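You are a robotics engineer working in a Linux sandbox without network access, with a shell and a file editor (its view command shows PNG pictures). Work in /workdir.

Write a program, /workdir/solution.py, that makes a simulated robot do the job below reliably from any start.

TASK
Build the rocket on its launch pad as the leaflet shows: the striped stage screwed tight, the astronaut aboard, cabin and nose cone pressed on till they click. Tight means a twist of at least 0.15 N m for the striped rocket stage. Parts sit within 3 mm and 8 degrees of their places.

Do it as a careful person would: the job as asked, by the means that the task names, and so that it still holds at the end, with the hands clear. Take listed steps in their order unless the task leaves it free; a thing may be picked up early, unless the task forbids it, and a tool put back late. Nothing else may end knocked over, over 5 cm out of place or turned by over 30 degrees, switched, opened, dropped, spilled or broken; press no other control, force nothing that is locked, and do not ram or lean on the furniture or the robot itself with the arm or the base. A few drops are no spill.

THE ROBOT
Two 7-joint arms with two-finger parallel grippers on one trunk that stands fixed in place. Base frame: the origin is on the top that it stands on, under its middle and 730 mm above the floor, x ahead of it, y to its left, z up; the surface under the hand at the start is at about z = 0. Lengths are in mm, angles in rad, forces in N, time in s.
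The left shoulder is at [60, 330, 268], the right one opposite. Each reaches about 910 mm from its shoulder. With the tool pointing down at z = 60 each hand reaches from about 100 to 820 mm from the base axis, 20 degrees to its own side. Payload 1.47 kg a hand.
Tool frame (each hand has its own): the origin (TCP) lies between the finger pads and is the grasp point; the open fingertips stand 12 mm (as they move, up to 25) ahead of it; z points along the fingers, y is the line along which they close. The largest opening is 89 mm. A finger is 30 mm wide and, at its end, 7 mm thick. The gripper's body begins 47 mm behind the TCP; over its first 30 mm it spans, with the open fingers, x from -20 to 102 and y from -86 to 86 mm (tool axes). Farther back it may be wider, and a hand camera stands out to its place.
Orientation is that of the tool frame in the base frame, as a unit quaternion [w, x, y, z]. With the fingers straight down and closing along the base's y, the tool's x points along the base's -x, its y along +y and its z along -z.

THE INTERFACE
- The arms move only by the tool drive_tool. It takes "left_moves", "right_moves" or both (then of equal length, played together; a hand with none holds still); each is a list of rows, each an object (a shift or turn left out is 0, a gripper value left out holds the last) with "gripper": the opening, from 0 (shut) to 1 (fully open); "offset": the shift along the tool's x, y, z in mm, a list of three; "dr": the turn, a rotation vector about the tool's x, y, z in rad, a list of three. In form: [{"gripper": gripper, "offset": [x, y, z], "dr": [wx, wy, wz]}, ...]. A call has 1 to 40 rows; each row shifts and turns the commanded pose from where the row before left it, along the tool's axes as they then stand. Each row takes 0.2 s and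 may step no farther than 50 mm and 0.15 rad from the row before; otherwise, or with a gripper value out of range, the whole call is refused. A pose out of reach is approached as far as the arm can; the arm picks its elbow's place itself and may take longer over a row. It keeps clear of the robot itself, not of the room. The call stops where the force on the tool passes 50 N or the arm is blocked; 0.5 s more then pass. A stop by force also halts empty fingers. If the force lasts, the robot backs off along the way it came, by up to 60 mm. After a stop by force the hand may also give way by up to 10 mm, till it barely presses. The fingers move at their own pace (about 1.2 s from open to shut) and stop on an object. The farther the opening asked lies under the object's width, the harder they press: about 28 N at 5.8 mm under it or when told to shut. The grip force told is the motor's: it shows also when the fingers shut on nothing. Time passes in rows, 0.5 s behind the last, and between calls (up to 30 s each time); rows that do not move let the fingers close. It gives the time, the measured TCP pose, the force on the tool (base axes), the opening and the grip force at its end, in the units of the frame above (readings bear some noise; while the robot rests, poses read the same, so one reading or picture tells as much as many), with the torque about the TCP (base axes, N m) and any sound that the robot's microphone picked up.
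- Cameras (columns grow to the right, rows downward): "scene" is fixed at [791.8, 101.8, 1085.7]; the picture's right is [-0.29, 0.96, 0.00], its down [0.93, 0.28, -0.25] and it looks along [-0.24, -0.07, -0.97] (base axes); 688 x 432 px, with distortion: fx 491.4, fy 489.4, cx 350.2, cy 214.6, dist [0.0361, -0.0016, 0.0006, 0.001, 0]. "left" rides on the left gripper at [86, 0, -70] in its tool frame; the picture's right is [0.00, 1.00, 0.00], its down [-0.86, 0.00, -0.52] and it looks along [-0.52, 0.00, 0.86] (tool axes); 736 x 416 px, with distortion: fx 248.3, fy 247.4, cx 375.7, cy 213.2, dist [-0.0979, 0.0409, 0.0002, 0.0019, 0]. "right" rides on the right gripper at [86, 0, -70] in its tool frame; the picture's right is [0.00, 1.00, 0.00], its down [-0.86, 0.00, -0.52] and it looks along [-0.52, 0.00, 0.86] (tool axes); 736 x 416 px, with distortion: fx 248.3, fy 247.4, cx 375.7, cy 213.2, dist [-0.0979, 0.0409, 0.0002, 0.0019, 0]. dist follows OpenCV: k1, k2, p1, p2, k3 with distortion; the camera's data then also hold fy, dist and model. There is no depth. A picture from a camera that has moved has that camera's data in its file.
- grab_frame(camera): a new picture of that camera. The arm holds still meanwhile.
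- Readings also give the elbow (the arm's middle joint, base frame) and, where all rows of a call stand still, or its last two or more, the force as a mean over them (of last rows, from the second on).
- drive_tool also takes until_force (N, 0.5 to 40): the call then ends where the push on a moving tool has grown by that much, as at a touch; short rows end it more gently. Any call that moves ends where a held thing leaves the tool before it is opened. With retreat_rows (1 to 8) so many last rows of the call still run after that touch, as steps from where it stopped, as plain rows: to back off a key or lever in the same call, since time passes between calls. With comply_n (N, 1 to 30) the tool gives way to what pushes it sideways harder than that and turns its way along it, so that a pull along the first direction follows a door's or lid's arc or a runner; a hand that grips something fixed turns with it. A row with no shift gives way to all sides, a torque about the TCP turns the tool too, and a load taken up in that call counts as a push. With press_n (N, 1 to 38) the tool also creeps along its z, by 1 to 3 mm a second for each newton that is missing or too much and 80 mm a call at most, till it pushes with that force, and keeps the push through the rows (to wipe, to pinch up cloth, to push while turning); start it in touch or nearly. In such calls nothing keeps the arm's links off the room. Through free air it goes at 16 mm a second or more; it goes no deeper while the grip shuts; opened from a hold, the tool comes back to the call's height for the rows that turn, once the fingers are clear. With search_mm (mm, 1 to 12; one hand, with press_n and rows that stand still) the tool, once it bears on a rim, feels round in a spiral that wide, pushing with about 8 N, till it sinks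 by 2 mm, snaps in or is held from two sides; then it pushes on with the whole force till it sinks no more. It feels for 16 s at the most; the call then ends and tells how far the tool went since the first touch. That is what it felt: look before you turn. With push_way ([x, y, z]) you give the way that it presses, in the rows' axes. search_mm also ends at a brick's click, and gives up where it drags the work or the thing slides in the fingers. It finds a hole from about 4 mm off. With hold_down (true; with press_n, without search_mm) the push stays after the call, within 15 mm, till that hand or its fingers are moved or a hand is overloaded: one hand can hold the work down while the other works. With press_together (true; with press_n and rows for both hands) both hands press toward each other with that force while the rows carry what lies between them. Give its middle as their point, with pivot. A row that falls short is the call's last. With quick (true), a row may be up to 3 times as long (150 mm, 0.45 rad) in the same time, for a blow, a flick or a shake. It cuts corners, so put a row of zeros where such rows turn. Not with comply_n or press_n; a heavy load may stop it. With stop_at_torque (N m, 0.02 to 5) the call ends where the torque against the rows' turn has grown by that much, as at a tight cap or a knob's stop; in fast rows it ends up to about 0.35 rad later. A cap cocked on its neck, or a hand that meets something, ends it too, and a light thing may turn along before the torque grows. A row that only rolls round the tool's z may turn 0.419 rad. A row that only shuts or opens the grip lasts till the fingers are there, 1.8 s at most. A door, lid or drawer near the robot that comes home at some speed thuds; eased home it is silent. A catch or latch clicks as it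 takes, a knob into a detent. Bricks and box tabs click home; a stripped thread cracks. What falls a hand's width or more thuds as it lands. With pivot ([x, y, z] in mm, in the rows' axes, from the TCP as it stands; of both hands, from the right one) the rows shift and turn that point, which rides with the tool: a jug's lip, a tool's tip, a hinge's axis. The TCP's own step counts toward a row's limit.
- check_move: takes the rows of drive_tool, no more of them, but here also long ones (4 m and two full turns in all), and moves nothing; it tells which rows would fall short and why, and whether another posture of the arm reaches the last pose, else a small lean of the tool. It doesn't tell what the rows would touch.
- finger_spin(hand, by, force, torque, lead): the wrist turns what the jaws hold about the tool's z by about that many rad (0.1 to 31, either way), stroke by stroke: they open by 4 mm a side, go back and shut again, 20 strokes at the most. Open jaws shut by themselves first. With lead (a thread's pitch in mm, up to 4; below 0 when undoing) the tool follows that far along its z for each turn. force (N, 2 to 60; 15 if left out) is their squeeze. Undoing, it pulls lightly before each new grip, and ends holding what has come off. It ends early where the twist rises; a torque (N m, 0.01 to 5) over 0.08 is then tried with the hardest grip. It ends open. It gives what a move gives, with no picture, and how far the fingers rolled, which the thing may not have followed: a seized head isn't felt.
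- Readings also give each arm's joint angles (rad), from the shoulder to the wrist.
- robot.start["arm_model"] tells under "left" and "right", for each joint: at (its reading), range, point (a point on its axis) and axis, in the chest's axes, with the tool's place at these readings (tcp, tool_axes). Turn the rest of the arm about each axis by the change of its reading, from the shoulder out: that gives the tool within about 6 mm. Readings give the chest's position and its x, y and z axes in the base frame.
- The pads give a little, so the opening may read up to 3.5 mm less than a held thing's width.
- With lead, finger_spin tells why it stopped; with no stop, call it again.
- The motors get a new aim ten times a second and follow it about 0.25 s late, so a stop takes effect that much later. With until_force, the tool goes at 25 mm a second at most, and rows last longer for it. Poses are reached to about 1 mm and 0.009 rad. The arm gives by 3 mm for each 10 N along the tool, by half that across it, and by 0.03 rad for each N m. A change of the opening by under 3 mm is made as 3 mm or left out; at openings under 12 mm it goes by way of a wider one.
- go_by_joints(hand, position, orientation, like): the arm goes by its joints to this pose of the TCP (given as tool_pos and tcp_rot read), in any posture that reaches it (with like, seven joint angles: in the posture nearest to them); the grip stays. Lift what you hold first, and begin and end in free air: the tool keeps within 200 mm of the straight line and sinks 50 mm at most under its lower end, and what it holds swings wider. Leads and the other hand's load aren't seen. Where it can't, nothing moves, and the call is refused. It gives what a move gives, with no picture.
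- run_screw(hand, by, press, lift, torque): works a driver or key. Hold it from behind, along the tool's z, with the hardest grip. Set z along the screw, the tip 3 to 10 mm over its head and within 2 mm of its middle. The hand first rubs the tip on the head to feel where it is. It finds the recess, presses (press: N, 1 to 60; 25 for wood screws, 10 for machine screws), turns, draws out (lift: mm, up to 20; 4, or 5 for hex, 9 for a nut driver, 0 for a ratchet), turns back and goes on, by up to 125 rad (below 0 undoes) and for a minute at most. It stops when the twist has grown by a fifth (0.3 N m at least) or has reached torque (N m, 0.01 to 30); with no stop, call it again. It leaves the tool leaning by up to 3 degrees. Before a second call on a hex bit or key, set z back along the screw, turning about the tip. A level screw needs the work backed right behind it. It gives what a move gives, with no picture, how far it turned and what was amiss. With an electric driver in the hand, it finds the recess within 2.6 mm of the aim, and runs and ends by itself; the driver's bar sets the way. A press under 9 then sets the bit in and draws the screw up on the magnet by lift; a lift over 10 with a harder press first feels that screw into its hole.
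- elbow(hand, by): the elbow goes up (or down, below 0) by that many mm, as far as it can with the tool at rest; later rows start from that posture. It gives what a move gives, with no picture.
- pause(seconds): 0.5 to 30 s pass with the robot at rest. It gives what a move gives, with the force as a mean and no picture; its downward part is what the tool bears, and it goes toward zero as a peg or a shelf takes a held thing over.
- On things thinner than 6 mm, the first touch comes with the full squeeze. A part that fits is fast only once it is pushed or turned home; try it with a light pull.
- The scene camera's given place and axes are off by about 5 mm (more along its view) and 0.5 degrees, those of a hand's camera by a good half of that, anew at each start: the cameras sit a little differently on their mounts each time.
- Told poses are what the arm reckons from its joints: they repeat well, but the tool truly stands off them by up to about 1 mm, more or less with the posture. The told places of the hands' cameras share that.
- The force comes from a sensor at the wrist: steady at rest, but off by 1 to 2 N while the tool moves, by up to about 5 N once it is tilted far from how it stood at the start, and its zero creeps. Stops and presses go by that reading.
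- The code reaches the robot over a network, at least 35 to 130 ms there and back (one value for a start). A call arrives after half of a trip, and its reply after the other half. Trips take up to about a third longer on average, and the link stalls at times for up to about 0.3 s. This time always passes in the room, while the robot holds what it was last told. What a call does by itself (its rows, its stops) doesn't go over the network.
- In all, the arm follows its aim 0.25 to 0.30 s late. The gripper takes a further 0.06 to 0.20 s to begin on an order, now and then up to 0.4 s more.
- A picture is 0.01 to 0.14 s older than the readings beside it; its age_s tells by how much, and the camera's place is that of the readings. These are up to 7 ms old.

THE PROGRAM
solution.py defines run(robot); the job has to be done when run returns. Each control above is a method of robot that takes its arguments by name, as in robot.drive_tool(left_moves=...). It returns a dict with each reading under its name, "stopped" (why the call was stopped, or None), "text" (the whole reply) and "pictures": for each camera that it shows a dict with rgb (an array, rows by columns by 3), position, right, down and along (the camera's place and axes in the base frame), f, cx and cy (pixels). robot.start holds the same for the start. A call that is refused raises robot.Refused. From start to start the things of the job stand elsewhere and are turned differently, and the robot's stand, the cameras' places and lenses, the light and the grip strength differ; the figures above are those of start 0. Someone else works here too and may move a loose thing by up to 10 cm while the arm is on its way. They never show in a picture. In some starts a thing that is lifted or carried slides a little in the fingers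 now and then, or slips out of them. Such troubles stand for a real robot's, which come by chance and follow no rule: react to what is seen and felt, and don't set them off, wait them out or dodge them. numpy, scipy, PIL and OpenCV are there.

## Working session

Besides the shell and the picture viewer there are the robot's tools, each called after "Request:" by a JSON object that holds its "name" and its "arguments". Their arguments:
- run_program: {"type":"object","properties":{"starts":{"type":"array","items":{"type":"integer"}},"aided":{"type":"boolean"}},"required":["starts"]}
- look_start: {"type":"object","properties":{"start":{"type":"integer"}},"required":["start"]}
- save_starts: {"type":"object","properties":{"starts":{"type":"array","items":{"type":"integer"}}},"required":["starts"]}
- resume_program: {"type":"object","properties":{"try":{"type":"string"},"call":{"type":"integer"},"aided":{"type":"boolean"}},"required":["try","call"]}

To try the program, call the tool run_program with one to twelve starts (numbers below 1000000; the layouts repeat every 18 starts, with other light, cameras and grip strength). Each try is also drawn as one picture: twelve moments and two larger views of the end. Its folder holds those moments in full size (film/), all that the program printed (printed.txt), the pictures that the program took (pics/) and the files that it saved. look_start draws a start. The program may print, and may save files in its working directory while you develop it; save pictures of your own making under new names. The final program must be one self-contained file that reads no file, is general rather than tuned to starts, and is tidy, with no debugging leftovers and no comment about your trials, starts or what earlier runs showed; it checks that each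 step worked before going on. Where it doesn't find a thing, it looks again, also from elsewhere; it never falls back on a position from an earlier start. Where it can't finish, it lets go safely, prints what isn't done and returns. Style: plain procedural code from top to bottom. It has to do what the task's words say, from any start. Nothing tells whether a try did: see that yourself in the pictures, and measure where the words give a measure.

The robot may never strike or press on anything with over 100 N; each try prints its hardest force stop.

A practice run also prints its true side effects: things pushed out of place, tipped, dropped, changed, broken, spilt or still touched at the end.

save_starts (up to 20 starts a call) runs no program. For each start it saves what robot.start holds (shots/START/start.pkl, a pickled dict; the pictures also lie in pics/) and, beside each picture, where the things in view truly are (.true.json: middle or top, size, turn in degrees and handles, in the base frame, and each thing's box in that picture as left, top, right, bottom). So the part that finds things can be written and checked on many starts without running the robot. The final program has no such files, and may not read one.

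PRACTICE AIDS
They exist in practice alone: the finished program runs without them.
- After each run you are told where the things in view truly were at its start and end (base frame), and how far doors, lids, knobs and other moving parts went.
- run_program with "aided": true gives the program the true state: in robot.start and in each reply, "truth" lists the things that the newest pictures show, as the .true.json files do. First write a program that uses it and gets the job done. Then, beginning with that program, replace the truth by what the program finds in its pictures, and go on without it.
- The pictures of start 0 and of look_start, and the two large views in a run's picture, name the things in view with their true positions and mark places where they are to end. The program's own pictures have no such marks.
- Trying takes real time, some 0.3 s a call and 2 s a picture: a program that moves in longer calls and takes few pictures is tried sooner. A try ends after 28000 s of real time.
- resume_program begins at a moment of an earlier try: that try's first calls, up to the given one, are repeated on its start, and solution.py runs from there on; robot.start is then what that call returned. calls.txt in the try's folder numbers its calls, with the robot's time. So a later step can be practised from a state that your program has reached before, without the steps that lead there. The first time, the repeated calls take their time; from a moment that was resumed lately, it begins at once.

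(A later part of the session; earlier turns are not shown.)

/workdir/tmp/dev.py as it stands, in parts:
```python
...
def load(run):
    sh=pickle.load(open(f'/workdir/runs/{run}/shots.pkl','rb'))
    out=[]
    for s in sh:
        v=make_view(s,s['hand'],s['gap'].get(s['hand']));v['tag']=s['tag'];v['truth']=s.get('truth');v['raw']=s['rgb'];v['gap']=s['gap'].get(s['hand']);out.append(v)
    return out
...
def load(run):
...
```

Request:
{"name": "run_program", "arguments": {"starts": [300,301,302,303,304,305], "aided": false}}

```text
start 300: the program ran to its end; ended at 882 s after 492 calls; force stops 0; side effects: none; picture: runs/041_start300/film.png
truly, at the start (base frame, mm): launch pad middle [450.0, -32.0, 52.0], turned 125.0 degrees; rocket nozzle middle [512.0, -485.0, 20.0], turned 153.0 degrees; slotted tail section middle [639.0, -353.0, 27.0], turned 143.0 degrees; locking ring middle [384.0, -224.0, 17.0], turned 138.0 degrees; rocket fin middle [586.0, 252.0, 43.0], turned 100.0 degrees; rocket fin middle [537.0, 244.0, 43.0], turned 100.0 degrees; rocket fin middle [488.0, 236.0, 43.0], turned 100.0 degrees; rocket fin middle [438.0, 227.0, 43.0], turned 100.0 degrees; astronaut figure middle [655.0, 121.0, 23.0], turned -166.0 degrees; striped rocket stage middle [588.0, -131.0, 29.0], turned -175.0 degrees; rocket cabin middle [656.0, 425.0, 26.0], turned -60.0 degrees; nose cone middle [485.0, 108.0, 20.0], turned -35.0 degrees; hull board middle [471.0, -350.0, 6.0], turned 85.0 degrees; toy rocket leaflet middle [198.0, -2.0, 133.0], turned 93.0 degrees; fin board middle [512.0, 302.0, 17.0], turned 100.0 degrees
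truly, at the end (base frame, mm): launch pad middle [450.0, -32.0, 52.0], turned 125.0 degrees; rocket nozzle middle [450.0, -32.0, 24.0], turned -72.0 degrees; slotted tail section middle [450.0, -31.0, 58.0], turned -145.0 degrees; locking ring middle [449.0, -32.0, 85.0], turned 165.0 degrees; rocket fin middle [429.0, -2.0, 49.0], turned 125.0 degrees; rocket fin middle [479.0, -11.0, 49.0], turned 35.0 degrees; rocket fin middle [421.0, -52.0, 49.0], turned -145.0 degrees; rocket fin middle [470.0, -60.0, 49.0], turned -55.0 degrees; striped rocket stage middle [450.0, -32.0, 118.0], turned -173.0 degrees; rocket cabin middle [450.0, -32.0, 160.0], turned -71.0 degrees; nose cone middle [450.0, -32.0, 208.0], turned 107.0 degrees; hull board middle [471.0, -350.0, 6.0], turned 85.0 degrees; green test lead middle [381.0, 540.0, 3.0]; green lead plug middle [281.0, 502.0, 7.0], turned 90.0 degrees; green lead plug middle [281.0, 578.0, 7.0], turned 90.0 degrees; orange lead plug middle [282.0, 638.0, 7.0], turned 90.0 degrees
Not done: nothing

start 301: the program ran to its end; ended at 963 s after 541 calls; force stops 0; side effects: none; picture: runs/041_start301/film.png
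truly, at the start (base frame, mm): launch pad middle [446.0, -51.0, 52.0], turned 165.0 degrees; rocket nozzle middle [426.0, -355.0, 24.0], turned -13.0 degrees; slotted tail section middle [366.0, -494.0, 29.0], turned 103.0 degrees; locking ring middle [599.0, -431.0, 17.0], turned 157.0 degrees; rocket fin middle [537.0, 172.0, 43.0], turned 78.0 degrees; rocket fin middle [488.0, 182.0, 43.0], turned 78.0 degrees; rocket fin middle [440.0, 193.0, 43.0], turned 78.0 degrees; rocket fin middle [391.0, 204.0, 43.0], turned 78.0 degrees; astronaut figure middle [526.0, 67.0, 23.0], turned 96.0 degrees; striped rocket stage middle [642.0, -307.0, 34.0], turned -52.0 degrees; rocket cabin middle [652.0, 269.0, 27.0], turned -164.0 degrees; nose cone middle [433.0, 437.0, 20.0], turned 93.0 degrees; fin board middle [487.0, 245.0, 17.0], turned 78.0 degrees; toy rocket leaflet middle [182.0, -45.0, 133.0], turned 93.0 degrees; hull board middle [477.0, -355.0, 6.0], turned 90.0 degrees
truly, at the end (base frame, mm): launch pad middle [445.0, -51.0, 52.0], turned 165.0 degrees; rocket nozzle middle [444.0, -51.0, 24.0], turned 34.0 degrees; slotted tail section middle [445.0, -51.0, 58.0], turned -105.0 degrees; locking ring middle [445.0, -51.0, 85.0], turned -141.0 degrees; rocket fin middle [454.0, -17.0, 49.0], turned 75.0 degrees; rocket fin middle [410.0, -42.0, 49.0], turned 165.0 degrees; rocket fin middle [436.0, -86.0, 49.0], turned -105.0 degrees; rocket fin middle [480.0, -60.0, 49.0], turned -15.0 degrees; striped rocket stage middle [445.0, -51.0, 118.0], turned 29.0 degrees; rocket cabin middle [445.0, -51.0, 160.0], turned 166.0 degrees; nose cone middle [445.0, -51.0, 208.0], turned 42.0 degrees; green test lead middle [380.0, 490.0, 3.0]; green lead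 plug middle [280.0, 452.0, 7.0], turned 90.0 degrees; green lead plug middle [281.0, 528.0, 7.0], turned 90.0 degrees; orange lead plug middle [282.0, 588.0, 7.0], turned 90.0 degrees; hull board middle [478.0, -355.0, 6.0], turned 90.0 degrees
Not done: nothing

start 302: the program ran to its end; ended at 1370 s after 671 calls; force stops 0; side effects: none; picture: runs/041_start302/film.png
truly, at the start (base frame, mm): launch pad middle [385.0, 80.0, 52.0], turned 26.0 degrees; rocket nozzle middle [353.0, -248.0, 20.0], turned -108.0 degrees; slotted tail section middle [90.0, -117.0, 34.0], turned -136.0 degrees; locking ring middle [183.0, -262.0, 17.0], turned -169.0 degrees; rocket fin middle [639.0, 156.0, 43.0], turned 46.0 degrees; rocket fin middle [603.0, 191.0, 43.0], turned 46.0 degrees; rocket fin middle [567.0, 225.0, 43.0], turned 46.0 degrees; rocket fin middle [531.0, 259.0, 43.0], turned 46.0 degrees; astronaut figure middle [776.0, 121.0, 23.0], turned -135.0 degrees; striped rocket stage middle [262.0, -96.0, 41.0], turned 85.0 degrees; rocket cabin middle [671.0, 56.0, 26.0], turned -66.0 degrees; nose cone middle [736.0, 444.0, 20.0], turned -82.0 degrees; fin board middle [635.0, 245.0, 17.0], turned 46.0 degrees; toy rocket leaflet middle [228.0, 256.0, 133.0], turned 41.0 degrees; hull board middle [222.0, -164.0, 6.0], turned 41.0 degrees
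truly, at the end (base frame, mm): launch pad middle [385.0, 80.0, 52.0], turned 26.0 degrees; rocket nozzle middle [386.0, 80.0, 24.0], turned -16.0 degrees; slotted tail section middle [385.0, 80.0, 58.0], turned -64.0 degrees; locking ring middle [385.0, 80.0, 85.0], turned -150.0 degrees; rocket fin middle [369.0, 112.0, 49.0], turned 116.0 degrees; rocket fin middle [353.0, 65.0, 49.0], turned -154.0 degrees; rocket fin middle [417.0, 96.0, 49.0], turned 26.0 degrees; rocket fin middle [401.0, 48.0, 49.0], turned -64.0 degrees; astronaut figure middle [385.0, 80.0, 175.0], turned -79.0 degrees; striped rocket stage middle [385.0, 80.0, 118.0], turned 69.0 degrees; rocket cabin middle [385.0, 80.0, 160.0], turned -155.0 degrees; nose cone middle [385.0, 80.0, 208.0], turned 11.0 degrees; fin board middle [634.0, 245.0, 17.0], turned 46.0 degrees; toy rocket leaflet middle [246.0, 243.0, 133.0], turned 44.0 degrees
put_on tail: the tail is no longer where it was
put_on fin 4: the fin 4 slipped out of the left hand
Not done: nothing

start 303: the program ran to its end; ended at 1362 s after 806 calls; force stops 0; side effects: none; picture: runs/041_start303/film.png
truly, at the start (base frame, mm): launch pad middle [436.0, 56.0, 52.0], turned -148.0 degrees; rocket nozzle middle [356.0, -307.0, 24.0], turned -95.0 degrees; slotted tail section middle [434.0, -221.0, 34.0], turned 48.0 degrees; locking ring middle [468.0, -370.0, 14.0], turned 161.0 degrees; rocket fin middle [554.0, 330.0, 43.0], turned 87.0 degrees; rocket fin middle [504.0, 332.0, 43.0], turned 87.0 degrees; rocket fin middle [454.0, 335.0, 43.0], turned 87.0 degrees; rocket fin middle [404.0, 337.0, 43.0], turned 87.0 degrees; astronaut figure middle [638.0, 118.0, 23.0], turned -33.0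 degrees; striped rocket stage middle [576.0, -56.0, 24.0], turned -18.0 degrees; rocket cabin middle [605.0, 522.0, 28.0], turned -101.0 degrees; nose cone middle [465.0, 545.0, 23.0], turned 0.0 degrees; hull board middle [480.0, -240.0, 6.0], turned 89.0 degrees; toy rocket leaflet middle [190.0, 42.0, 133.0], turned 89.0 degrees; fin board middle [492.0, 394.0, 17.0], turned 87.0 degrees
truly, at the end (base frame, mm): launch pad middle [437.0, 56.0, 52.0], turned -147.0 degrees; rocket nozzle middle [437.0, 55.0, 24.0], turned -64.0 degrees; slotted tail section middle [437.0, 56.0, 58.0], turned 123.0 degrees; locking ring middle [437.0, 56.0, 85.0], turned -75.0 degrees; rocket fin middle [418.0, 86.0, 49.0], turned 123.0 degrees; rocket fin middle [467.0, 75.0, 49.0], turned 33.0 degrees; rocket fin middle [457.0, 26.0, 49.0], turned -57.0 degrees; rocket fin middle [407.0, 36.0, 49.0], turned -147.0 degrees; striped rocket stage middle [437.0, 56.0, 118.0], turned -97.0 degrees; rocket cabin middle [437.0, 56.0, 160.0], turned -97.0 degrees; nose cone middle [437.0, 56.0, 208.0], turned -93.0 degrees; hull board middle [480.0, -240.0, 6.0], turned 89.0 degrees; toy rocket leaflet middle [190.0, 42.0, 133.0], turned 89.0 degrees; fin board middle [492.0, 394.0, 17.0], turned 87.0 degrees
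put_on fin 3: the fin 3 does not go in
put_on fin 3: the fin 3 does not go in
Not done: nothing

start 304: the program ran to its end; ended at 1148 s after 603 calls; force stops 0; side effects: none; picture: runs/041_start304/film.png
truly, at the start (base frame, mm): launch pad middle [455.0, 6.0, 52.0], turned 93.0 degrees; rocket nozzle middle [543.0, -163.0, 24.0], turned 14.0 degrees; slotted tail section middle [458.0, -335.0, 34.0], turned 123.0 degrees; locking ring middle [632.0, 1.0, 5.0], turned -168.0 degrees; rocket fin middle [551.0, 275.0, 43.0], turned 84.0 degrees; rocket fin middle [501.0, 280.0, 43.0], turned 84.0 degrees; rocket fin middle [451.0, 285.0, 43.0], turned 84.0 degrees; rocket fin middle [401.0, 290.0, 43.0], turned 84.0 degrees; astronaut figure middle [586.0, 118.0, 23.0], turned 166.0 degrees; striped rocket stage middle [467.0, -85.0, 29.0], turned -179.0 degrees; rocket cabin middle [392.0, 150.0, 20.0], turned -92.0 degrees; nose cone middle [335.0, 526.0, 20.0], turned -178.0 degrees; toy rocket leaflet middle [180.0, -2.0, 133.0], turned 93.0 degrees; fin board middle [492.0, 342.0, 17.0], turned 84.0 degrees; hull board middle [505.0, -247.0, 6.0], turned 85.0 degrees
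truly, at the end (base frame, mm): launch pad middle [455.0, 6.0, 52.0], turned 93.0 degrees; rocket nozzle middle [455.0, 5.0, 24.0], turned 39.0 degrees; slotted tail section middle [455.0, 6.0, 58.0], turned -177.0 degrees; locking ring middle [455.0, 6.0, 85.0], turned 106.0 degrees; rocket fin middle [453.0, 41.0, 49.0], turned 93.0 degrees; rocket fin middle [419.0, 4.0, 49.0], turned -177.0 degrees; rocket fin middle [491.0, 7.0, 49.0], turned 3.0 degrees; rocket fin middle [457.0, -30.0, 49.0], turned -87.0 degrees; striped rocket stage middle [455.0, 6.0, 118.0], turned -23.0 degrees; rocket cabin middle [455.0, 6.0, 160.0], turned -112.0 degrees; nose cone middle [455.0, 6.0, 208.0], turned 37.0 degrees; toy rocket leaflet middle [180.0, -2.0, 133.0], turned 93.0 degrees; fin board middle [491.0, 342.0, 17.0], turned 84.0 degrees; hull board middle [505.0, -247.0, 6.0], turned 85.0 degrees
put_on astronaut: the astronaut is not seen in its place
put_on nose: the nose slipped out of the left hand
Not done: nothing

start 305: the program ran to its end; ended at 895 s after 500 calls; force stops 0; side effects: none; picture: runs/041_start305/film.png
truly, at the start (base frame, mm): launch pad middle [484.0, 42.0, 52.0], turned -81.0 degrees; rocket nozzle middle [431.0, -78.0, 12.0], turned 90.0 degrees; slotted tail section middle [405.0, -275.0, 34.0], turned -39.0 degrees; locking ring middle [643.0, -294.0, 17.0], turned -136.0 degrees; rocket fin middle [550.0, 279.0, 43.0], turned 90.0 degrees; rocket fin middle [500.0, 279.0, 43.0], turned 90.0 degrees; rocket fin middle [450.0, 279.0, 43.0], turned 90.0 degrees; rocket fin middle [400.0, 279.0, 43.0], turned 90.0 degrees; astronaut figure middle [670.0, 347.0, 23.0], turned -38.0 degrees; striped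 rocket stage middle [514.0, -459.0, 29.0], turned -39.0 degrees; rocket cabin middle [504.0, 475.0, 27.0], turned 179.0 degrees; nose cone middle [398.0, 185.0, 20.0], turned -174.0 degrees; toy rocket leaflet middle [184.0, 26.0, 133.0], turned 83.0 degrees; fin board middle [485.0, 340.0, 17.0], turned 90.0 degrees; hull board middle [510.0, -301.0, 6.0], turned 70.0 degrees
truly, at the end (base frame, mm): launch pad middle [484.0, 43.0, 52.0], turned -81.0 degrees; rocket nozzle middle [484.0, 43.0, 24.0], turned 103.0 degrees; slotted tail section middle [485.0, 42.0, 58.0], turned 10.0 degrees; locking ring middle [485.0, 43.0, 85.0], turned -108.0 degrees; rocket fin middle [479.0, 78.0, 49.0], turned 100.0 degrees; rocket fin middle [449.0, 36.0, 49.0], turned -170.0 degrees; rocket fin middle [520.0, 48.0, 49.0], turned 10.0 degrees; rocket fin middle [491.0, 7.0, 49.0], turned -80.0 degrees; striped rocket stage middle [484.0, 43.0, 118.0], turned 3.0 degrees; rocket cabin middle [484.0, 43.0, 160.0], turned 49.0 degrees; nose cone middle [484.0, 43.0, 208.0], turned -36.0 degrees; hull board middle [510.0, -301.0, 6.0], turned 70.0 degrees; toy rocket leaflet middle [184.0, 26.0, 133.0], turned 83.0 degrees; fin board middle [484.0, 340.0, 17.0], turned 90.0 degrees
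Not done: nothing
```

View /workdir/runs/041_start304/film.png

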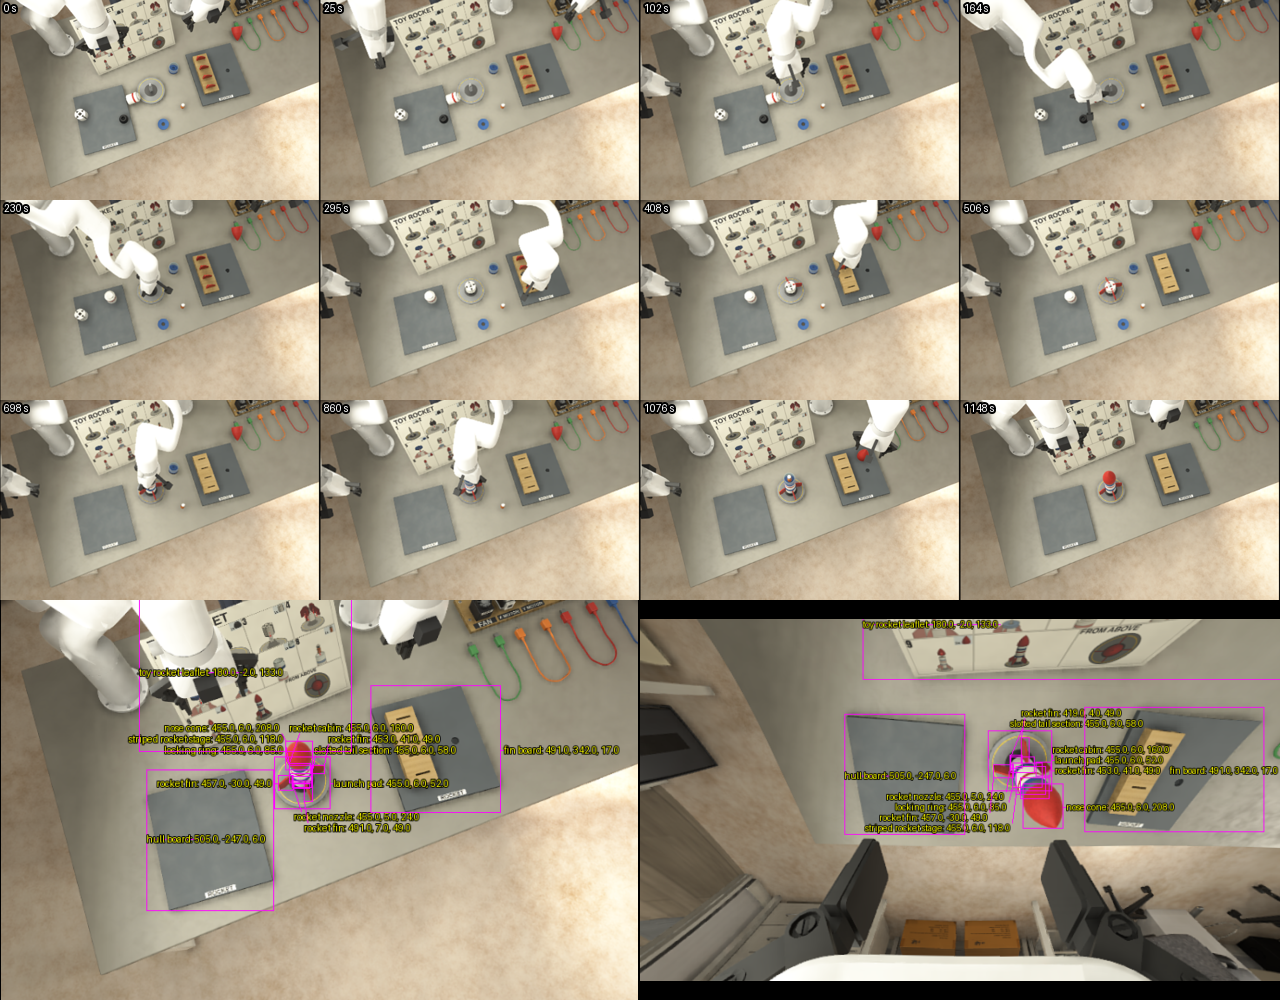

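```bash
cd /workdir; ls runs/041_start304 runs/041_start304/film; ls runs/041_start304/pics | wc -l; ls runs/041_start304/pics | tail -12; cat runs/041_start304/printed.txt
```

```text
runs/041_start304:
calls.txt
film
film.png
pics
printed.txt
solution.py

runs/041_start304/film:
00_0s.png
01_25s.png
02_102s.png
03_164s.png
04_230s.png
05_295s.png
06_408s.png
07_506s.png
08_698s.png
09_860s.png
10_1076s.png
11_1148s.png
250
614_left.json
614_left.png
618_left.json
618_left.png
623_left.json
623_left.png
627_left.json
627_left.png
633_left.json
633_left.png
636_left.json
636_left.png
put_on astronaut: the astronaut is not seen in its place
put_on nose: the nose slipped out of the left hand
Not done: nothing
```

```bash
cd /workdir; python3 - <<'E'
import cv2,glob,numpy as np
rows=[]
for s in (300,301,302,303,304,305):
    fs=sorted(glob.glob(f'runs/041_start{s}/pics/*.png'),key=lambda f:int(f.split('/')[-1].split('_')[0]))
    fs=[f for f in fs if 'scene' not in f]
    ims=[]
    for f in fs[-2:]:
        im=cv2.imread(f)[60:400,200:560].copy()
        cv2.putText(im,f'{s} '+f.split('/')[-1],(5,15),0,0.5,(0,255,255),1)
        ims.append(im)
    rows.append(np.hstack(ims))
cv2.imwrite('tmp/a.png',np.vstack([np.hstack(rows[k:k+2]) for k in (0,2,4)]))
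E
head -c 1500 runs/041_start303/calls.txt; wc runs/041_start303/calls.txt
```

```text
1 1.2 s drive_tool
2 2.4 s drive_tool
3 6.4 s go_by_joints
4 10.2 s go_by_joints
5 10.3 s grab_frame
6 13.4 s go_by_joints
7 13.5 s grab_frame
8 16.6 s go_by_joints
9 16.7 s grab_frame
10 19.1 s go_by_joints
11 20.7 s go_by_joints
12 20.8 s grab_frame
13 23.9 s go_by_joints
14 24.0 s grab_frame
15 27.2 s go_by_joints
16 27.2 s grab_frame
17 29.6 s go_by_joints
18 29.6 s grab_frame
19 55.6 s go_by_joints
20 55.7 s grab_frame
21 57.4 s go_by_joints
22 57.5 s grab_frame
23 58.9 s go_by_joints
24 91.7 s go_by_joints
25 91.8 s grab_frame
26 93.1 s go_by_joints
27 93.2 s grab_frame
28 95.4 s go_by_joints
29 95.5 s grab_frame
30 97.3 s go_by_joints
31 97.3 s grab_frame
32 98.7 s go_by_joints
33 98.7 s grab_frame
34 101.6 s go_by_joints
35 104.5 s go_by_joints
36 104.5 s grab_frame
37 106.7 s go_by_joints
38 106.8 s grab_frame
39 108.8 s go_by_joints
40 108.9 s grab_frame
41 110.7 s go_by_joints
42 110.8 s grab_frame
43 112.1 s go_by_joints
44 112.1 s grab_frame
45 123.3 s drive_tool
46 124.2 s drive_tool
47 126.3 s go_by_joints
48 126.4 s grab_frame
49 129.1 s go_by_joints
50 129.2 s grab_frame
51 136.2 s drive_tool
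52 137.9 s go_by_joints
53 138.0 s grab_frame
54 139.0 s drive_tool
55 141.2 s drive_tool
56 143.2 s drive_tool
57 144.4 s drive_tool
58 144.5 s grab_frame
59 146.6 s drive_tool
60 148.4 s go_by_joints
61 149.2 s drive_tool
62 149.3 s grab_frame
63 151.2 s drive_tool
64 153.2 s drive_tool
65 159.8 s drive_tool
66 161.1 s drive_tool
67 162.5 s drive_tool
68 162.6 s grab_f  805  3220 18777 runs/041_start303/calls.txt
```

View /workdir/tmp/a.png

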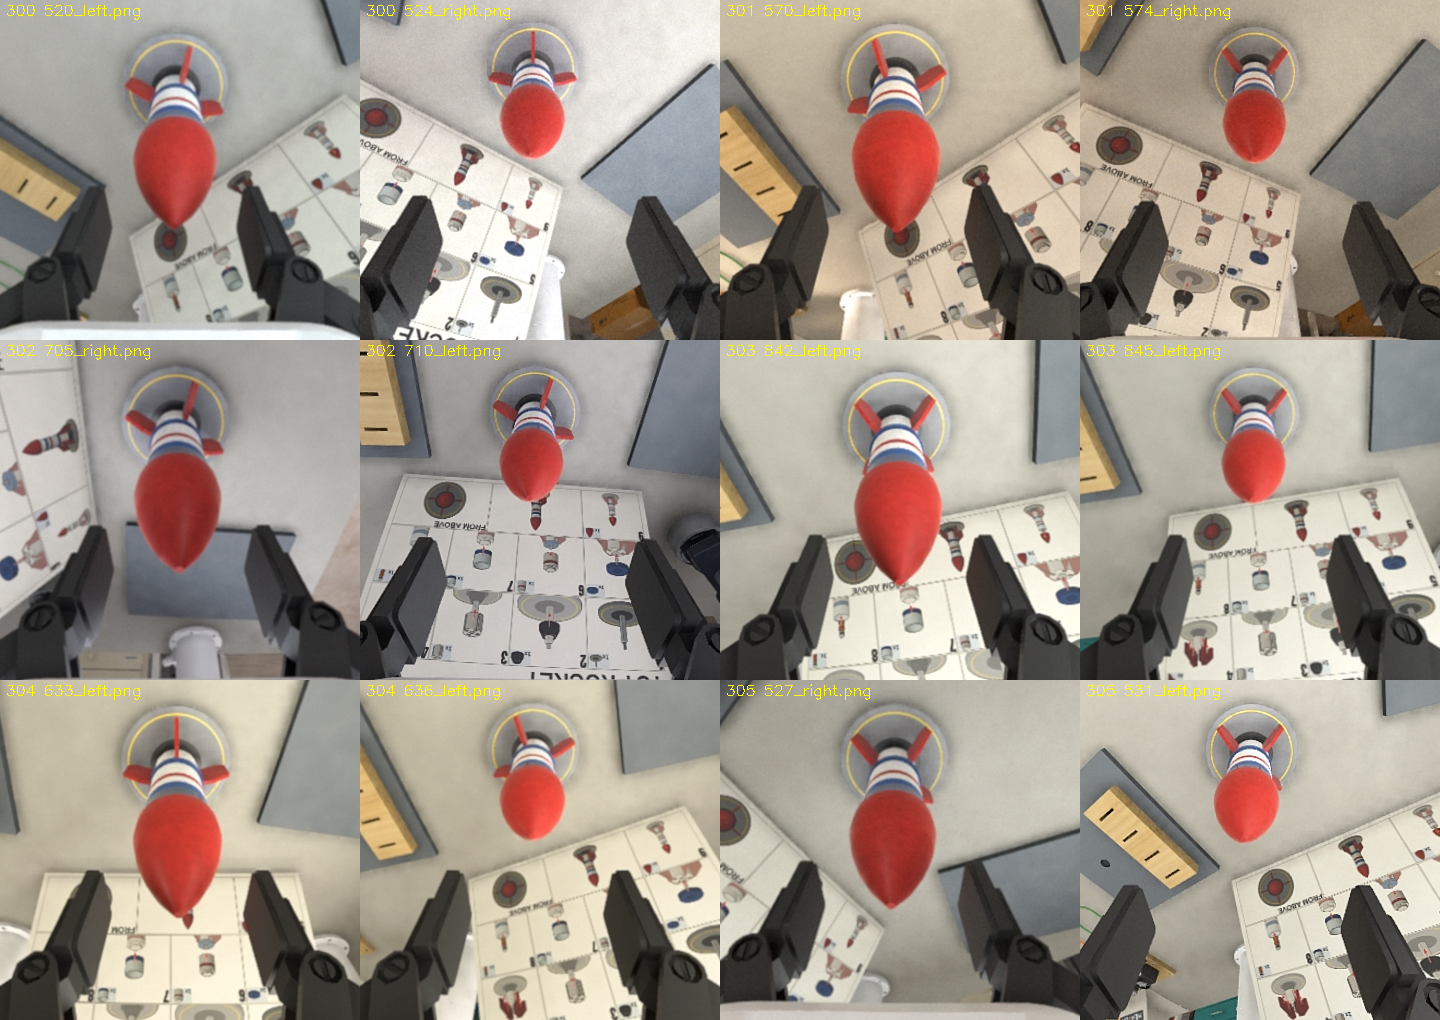

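```bash
cd /workdir; cat runs/041_start304/pics/636_left.json; cat > tmp/astro.py <<'E'
import cv2,glob,json,sys,numpy as np
# last picture from over the rocket with the tool at astronaut height + approach
run=sys.argv[1]; ims=[]
for d in sorted(glob.glob(f'runs/{run}_start*')):
    fs=sorted(glob.glob(d+'/pics/*.json'),key=lambda f:int(f.split('/')[-1].split('_')[0]))
    fs=[f for f in fs if 'scene' not in f]
    tools=[]
    for f in fs:
        j=json.load(open(f)); R=np.array([j['right'],j['down'],j['along']]).T
        M=np.array([[0,1,0],[-0.8559,0,-0.5172],[-0.5172,0,0.8559]]).T
        T=R@M.T; tools.append(np.array(j['position'])-T@[86,0,-70])
    tools=np.array(tools); c=tools[-1][:2]
    ks=[k for k in range(len(fs)) if np.linalg.norm(tools[k][:2]-c)<10]
    print(d,[(fs[k].split('/')[-1][:3],int(tools[k][2])) for k in ks[-9:]])
    k=[k for k in ks if 243<tools[k][2]<256]
    if not k: continue
    f=fs[k[-1]].replace('.json','.png')
    im=cv2.resize(cv2.imread(f)[90:300,290:470],None,fx=2.4,fy=2.4,interpolation=cv2.INTER_CUBIC)
    cv2.putText(im,d[-3:]+' '+f.split('/')[-1],(5,15),0,0.5,(0,255,255),1); ims.append(im)
while len(ims)%3: ims.append(ims[0]*0)
cv2.imwrite('tmp/a.png',np.vstack([np.hstack(ims[k:k+3]) for k in range(0,len(ims),3)]))
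E
python3 tmp/astro.py 041
```

```text
{"position": [533.7, -26.5, 383.1], "right": [-0.3391, -0.9408, 0.0003], "down": [-0.8071, 0.291, 0.5137], "along": [-0.4834, 0.1739, -0.8579], "f": 248.3, "cx": 375.7, "cy": 213.2, "fy": 247.4, "dist": [-0.0979, 0.0409, 0.0002, 0.0019, 0], "model": "radial", "age_s": 0.038}runs/041_start300 [('394', 179), ('416', 198), ('423', 223), ('427', 226), ('460', 252), ('466', 259), ('514', 242), ('520', 248), ('524', 312)]
runs/041_start301 [('445', 180), ('463', 198), ('470', 223), ('474', 225), ('511', 251), ('518', 254), ('564', 240), ('570', 248), ('574', 311)]
runs/041_start302 [('497', 180), ('543', 197), ('549', 226), ('553', 226), ('619', 250), ('625', 253), ('699', 240), ('705', 248), ('710', 312)]
runs/041_start303 [('688', 181), ('735', 198), ('742', 226), ('746', 227), ('783', 252), ('789', 254), ('832', 241), ('842', 246), ('845', 312)]
runs/041_start304 [('489', 223), ('493', 226), ('529', 255), ('535', 259), ('556', 251), ('562', 255), ('627', 240), ('633', 248), ('636', 312)]
runs/041_start305 [('398', 180), ('420', 198), ('426', 223), ('430', 226), ('465', 252), ('471', 256), ('520', 239), ('527', 246), ('531', 312)]
```

```bash
cd /workdir; sed -i 's/if 243<tools\[k\]\[2\]<256\]/if 250<tools[k][2]<265]/' tmp/astro.py; python3 tmp/astro.py 041 >/dev/null; cp tmp/a.png tmp/b.png; python3 - <<'E'
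import cv2,glob,numpy as np
d='runs/041_start304/pics/'
fs=sorted([f for f in glob.glob(d+'*.png') if 520<=int(f.split('/')[-1].split('_')[0])<=562],key=lambda f:int(f.split('/')[-1].split('_')[0]))
print([f.split('/')[-1] for f in fs])
ims=[]
for f in fs:
    if 'scene' in f: continue
    im=cv2.resize(cv2.imread(f)[90:330,280:480],None,fx=1.5,fy=1.5,interpolation=cv2.INTER_CUBIC)
    cv2.putText(im,f.split('/')[-1],(5,15),0,0.5,(0,255,255),1); ims.append(im)
while len(ims)%5: ims.append(ims[0]*0)
cv2.imwrite('tmp/a.png',np.vstack([np.hstack(ims[k:k+5]) for k in range(0,len(ims),5)]))
E
```

```text
['520_left.png', '525_left.png', '529_left.png', '535_left.png', '541_left.png', '543_left.png', '546_left.png', '552_left.png', '556_left.png', '562_left.png']
```

View /workdir/tmp/b.png

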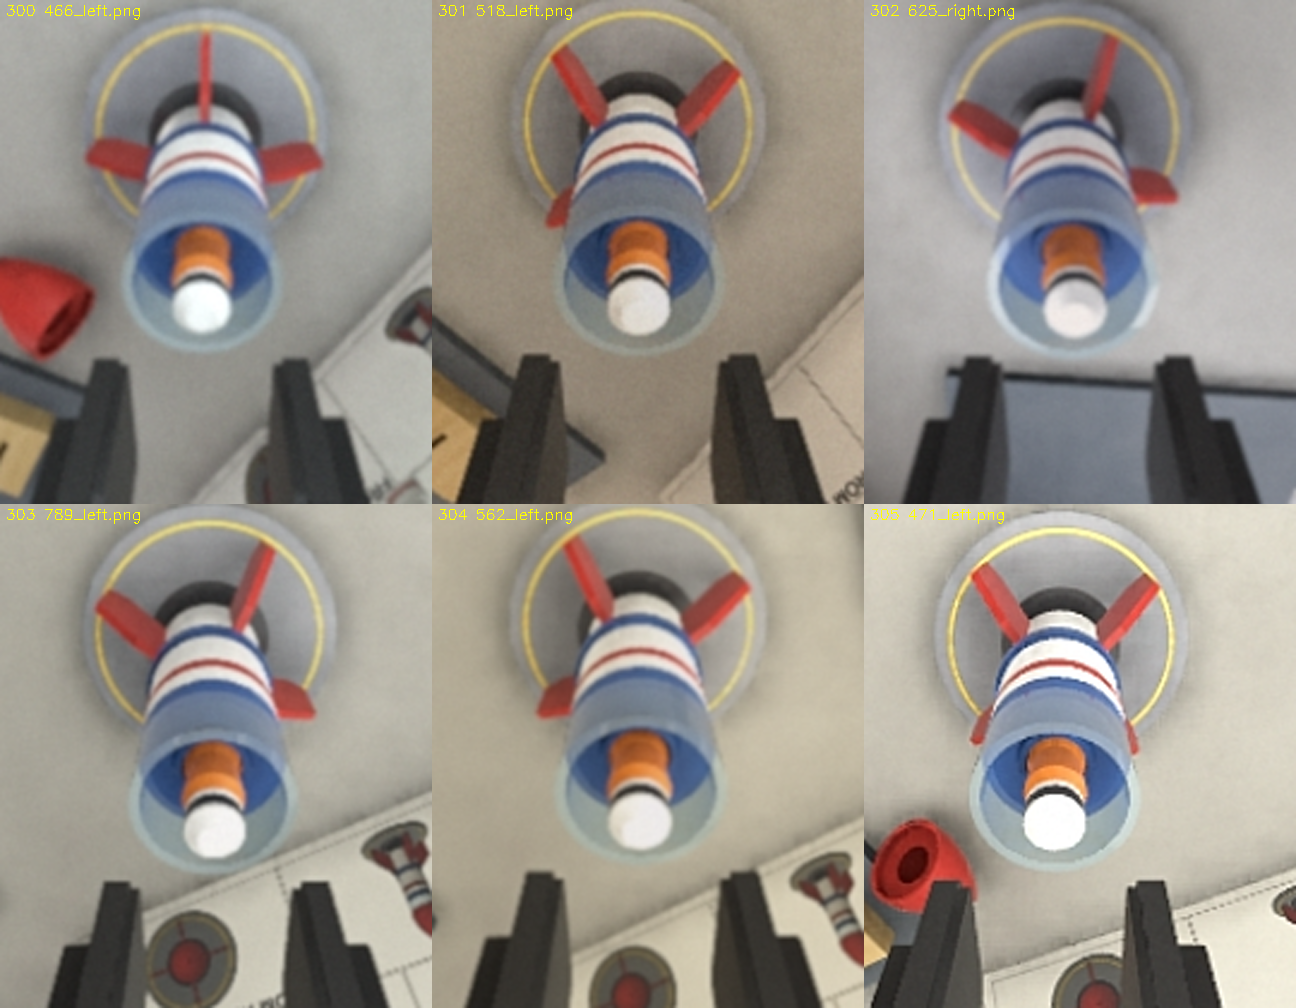

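View /workdir/tmp/a.png

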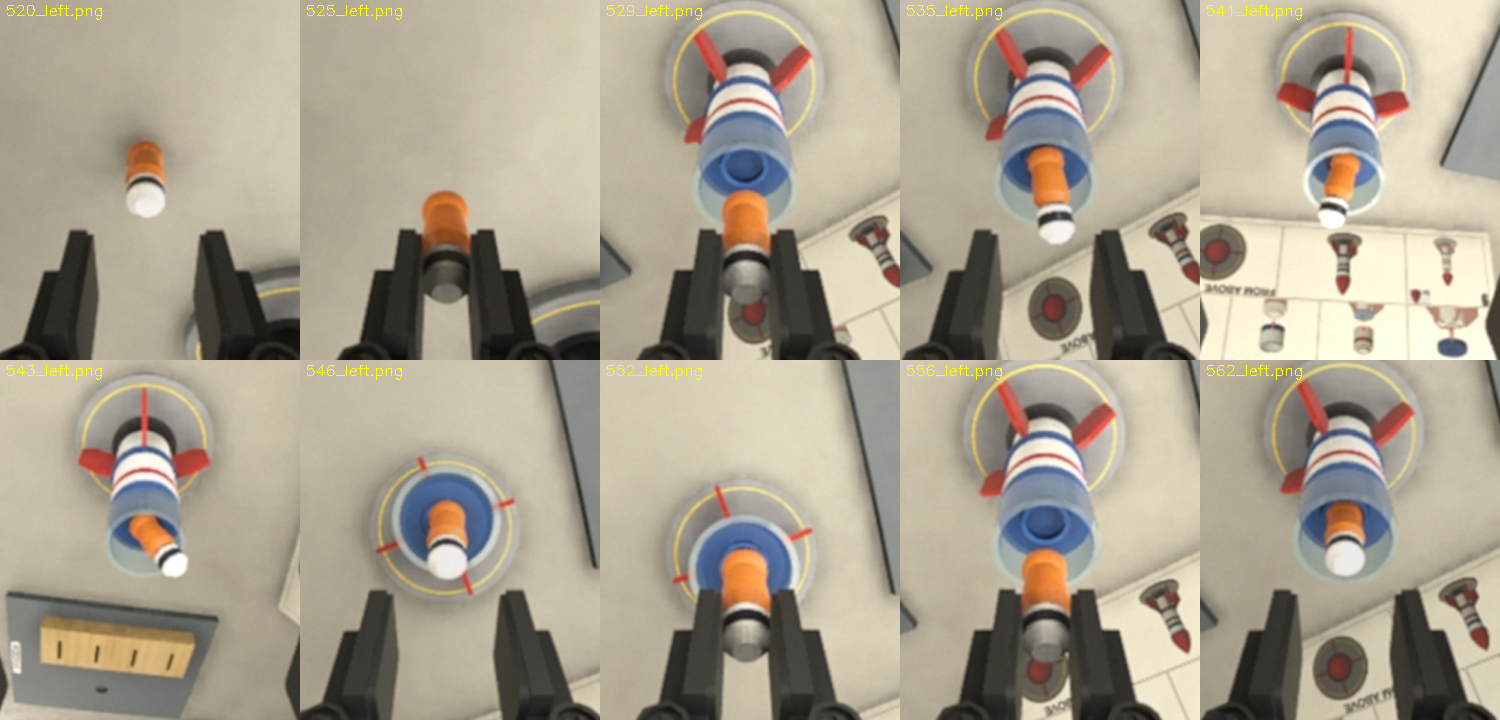

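```bash
cd /workdir; cat > tmp/strip.py <<'E'
import cv2,glob,json,sys,numpy as np
d,a,b=sys.argv[1],int(sys.argv[2]),int(sys.argv[3]); zoom=float(sys.argv[4]) if len(sys.argv)>4 else 1
num=lambda f:int(f.split('/')[-1].split('_')[0])
fs=sorted([f for f in glob.glob(f'runs/{d}/pics/*.png') if a<=num(f)<=b and 'scene' not in f],key=num); ims=[]
for f in fs:
    im=cv2.resize(cv2.imread(f)[100:340,265:495],None,fx=zoom,fy=zoom,interpolation=cv2.INTER_CUBIC)
    cv2.putText(im,f.split('/')[-1][:-4],(5,15),0,0.5,(0,255,255),1); ims.append(im)
n=int(1620/ims[0].shape[1])
while len(ims)%n: ims.append(ims[0]*0)
cv2.imwrite('tmp/a.png',np.vstack([np.hstack(ims[k:k+n]) for k in range(0,len(ims),n)]))
print(len(fs))
E
ls runs/041_start303/pics/*.png | xargs -n1 basename | sort -n | tr '\n' ' '; python3 tmp/strip.py 041_start303 205 500
```

```text
000_left.png 000_right.png 000_scene.png 006_left.png 009_left.png 011_left.png 015_right.png 017_right.png 020_right.png 022_scene.png 025_left.png 027_right.png 031_left.png 033_left.png 035_left.png 038_left.png 040_left.png 044_right.png 046_right.png 048_right.png 051_right.png 053_right.png 058_right.png 060_right.png 064_right.png 070_right.png 074_right.png 082_right.png 088_right.png 091_right.png 096_right.png 101_right.png 106_right.png 113_right.png 118_left.png 121_left.png 125_left.png 131_left.png 135_left.png 143_left.png 148_left.png 151_left.png 155_left.png 160_left.png 165_left.png 172_left.png 176_left.png 178_left.png 183_left.png 188_left.png 192_left.png 214_left.png 236_left.png 266_left.png 307_left.png 316_left.png 318_left.png 323_left.png 328_left.png 332_left.png 351_left.png 374_left.png 401_left.png 442_left.png 452_left.png 454_left.png 459_left.png 464_left.png 468_left.png 475_left.png 482_left.png 484_left.png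 488_left.png 493_left.png 497_left.png 512_left.png 517_right.png 519_right.png 522_right.png 527_right.png 532_right.png 539_right.png 543_right.png 545_right.png 549_right.png 554_right.png 562_right.png 571_right.png 573_right.png 577_right.png 582_right.png 586_right.png 593_right.png 597_left.png 602_left.png 619_left.png 634_left.png 651_left.png 665_left.png 688_left.png 694_left.png 698_left.png 704_left.png 709_left.png 713_left.png 720_left.png 722_left.png 726_left.png 731_left.png 735_left.png 742_left.png 746_left.png 764_left.png 768_left.png 775_left.png 780_left.png 783_left.png 789_left.png 794_left.png 796_left.png 801_left.png 806_left.png 810_left.png 817_left.png 819_left.png 823_left.png 828_left.png 832_left.png 842_left.png 845_left.png 24
```

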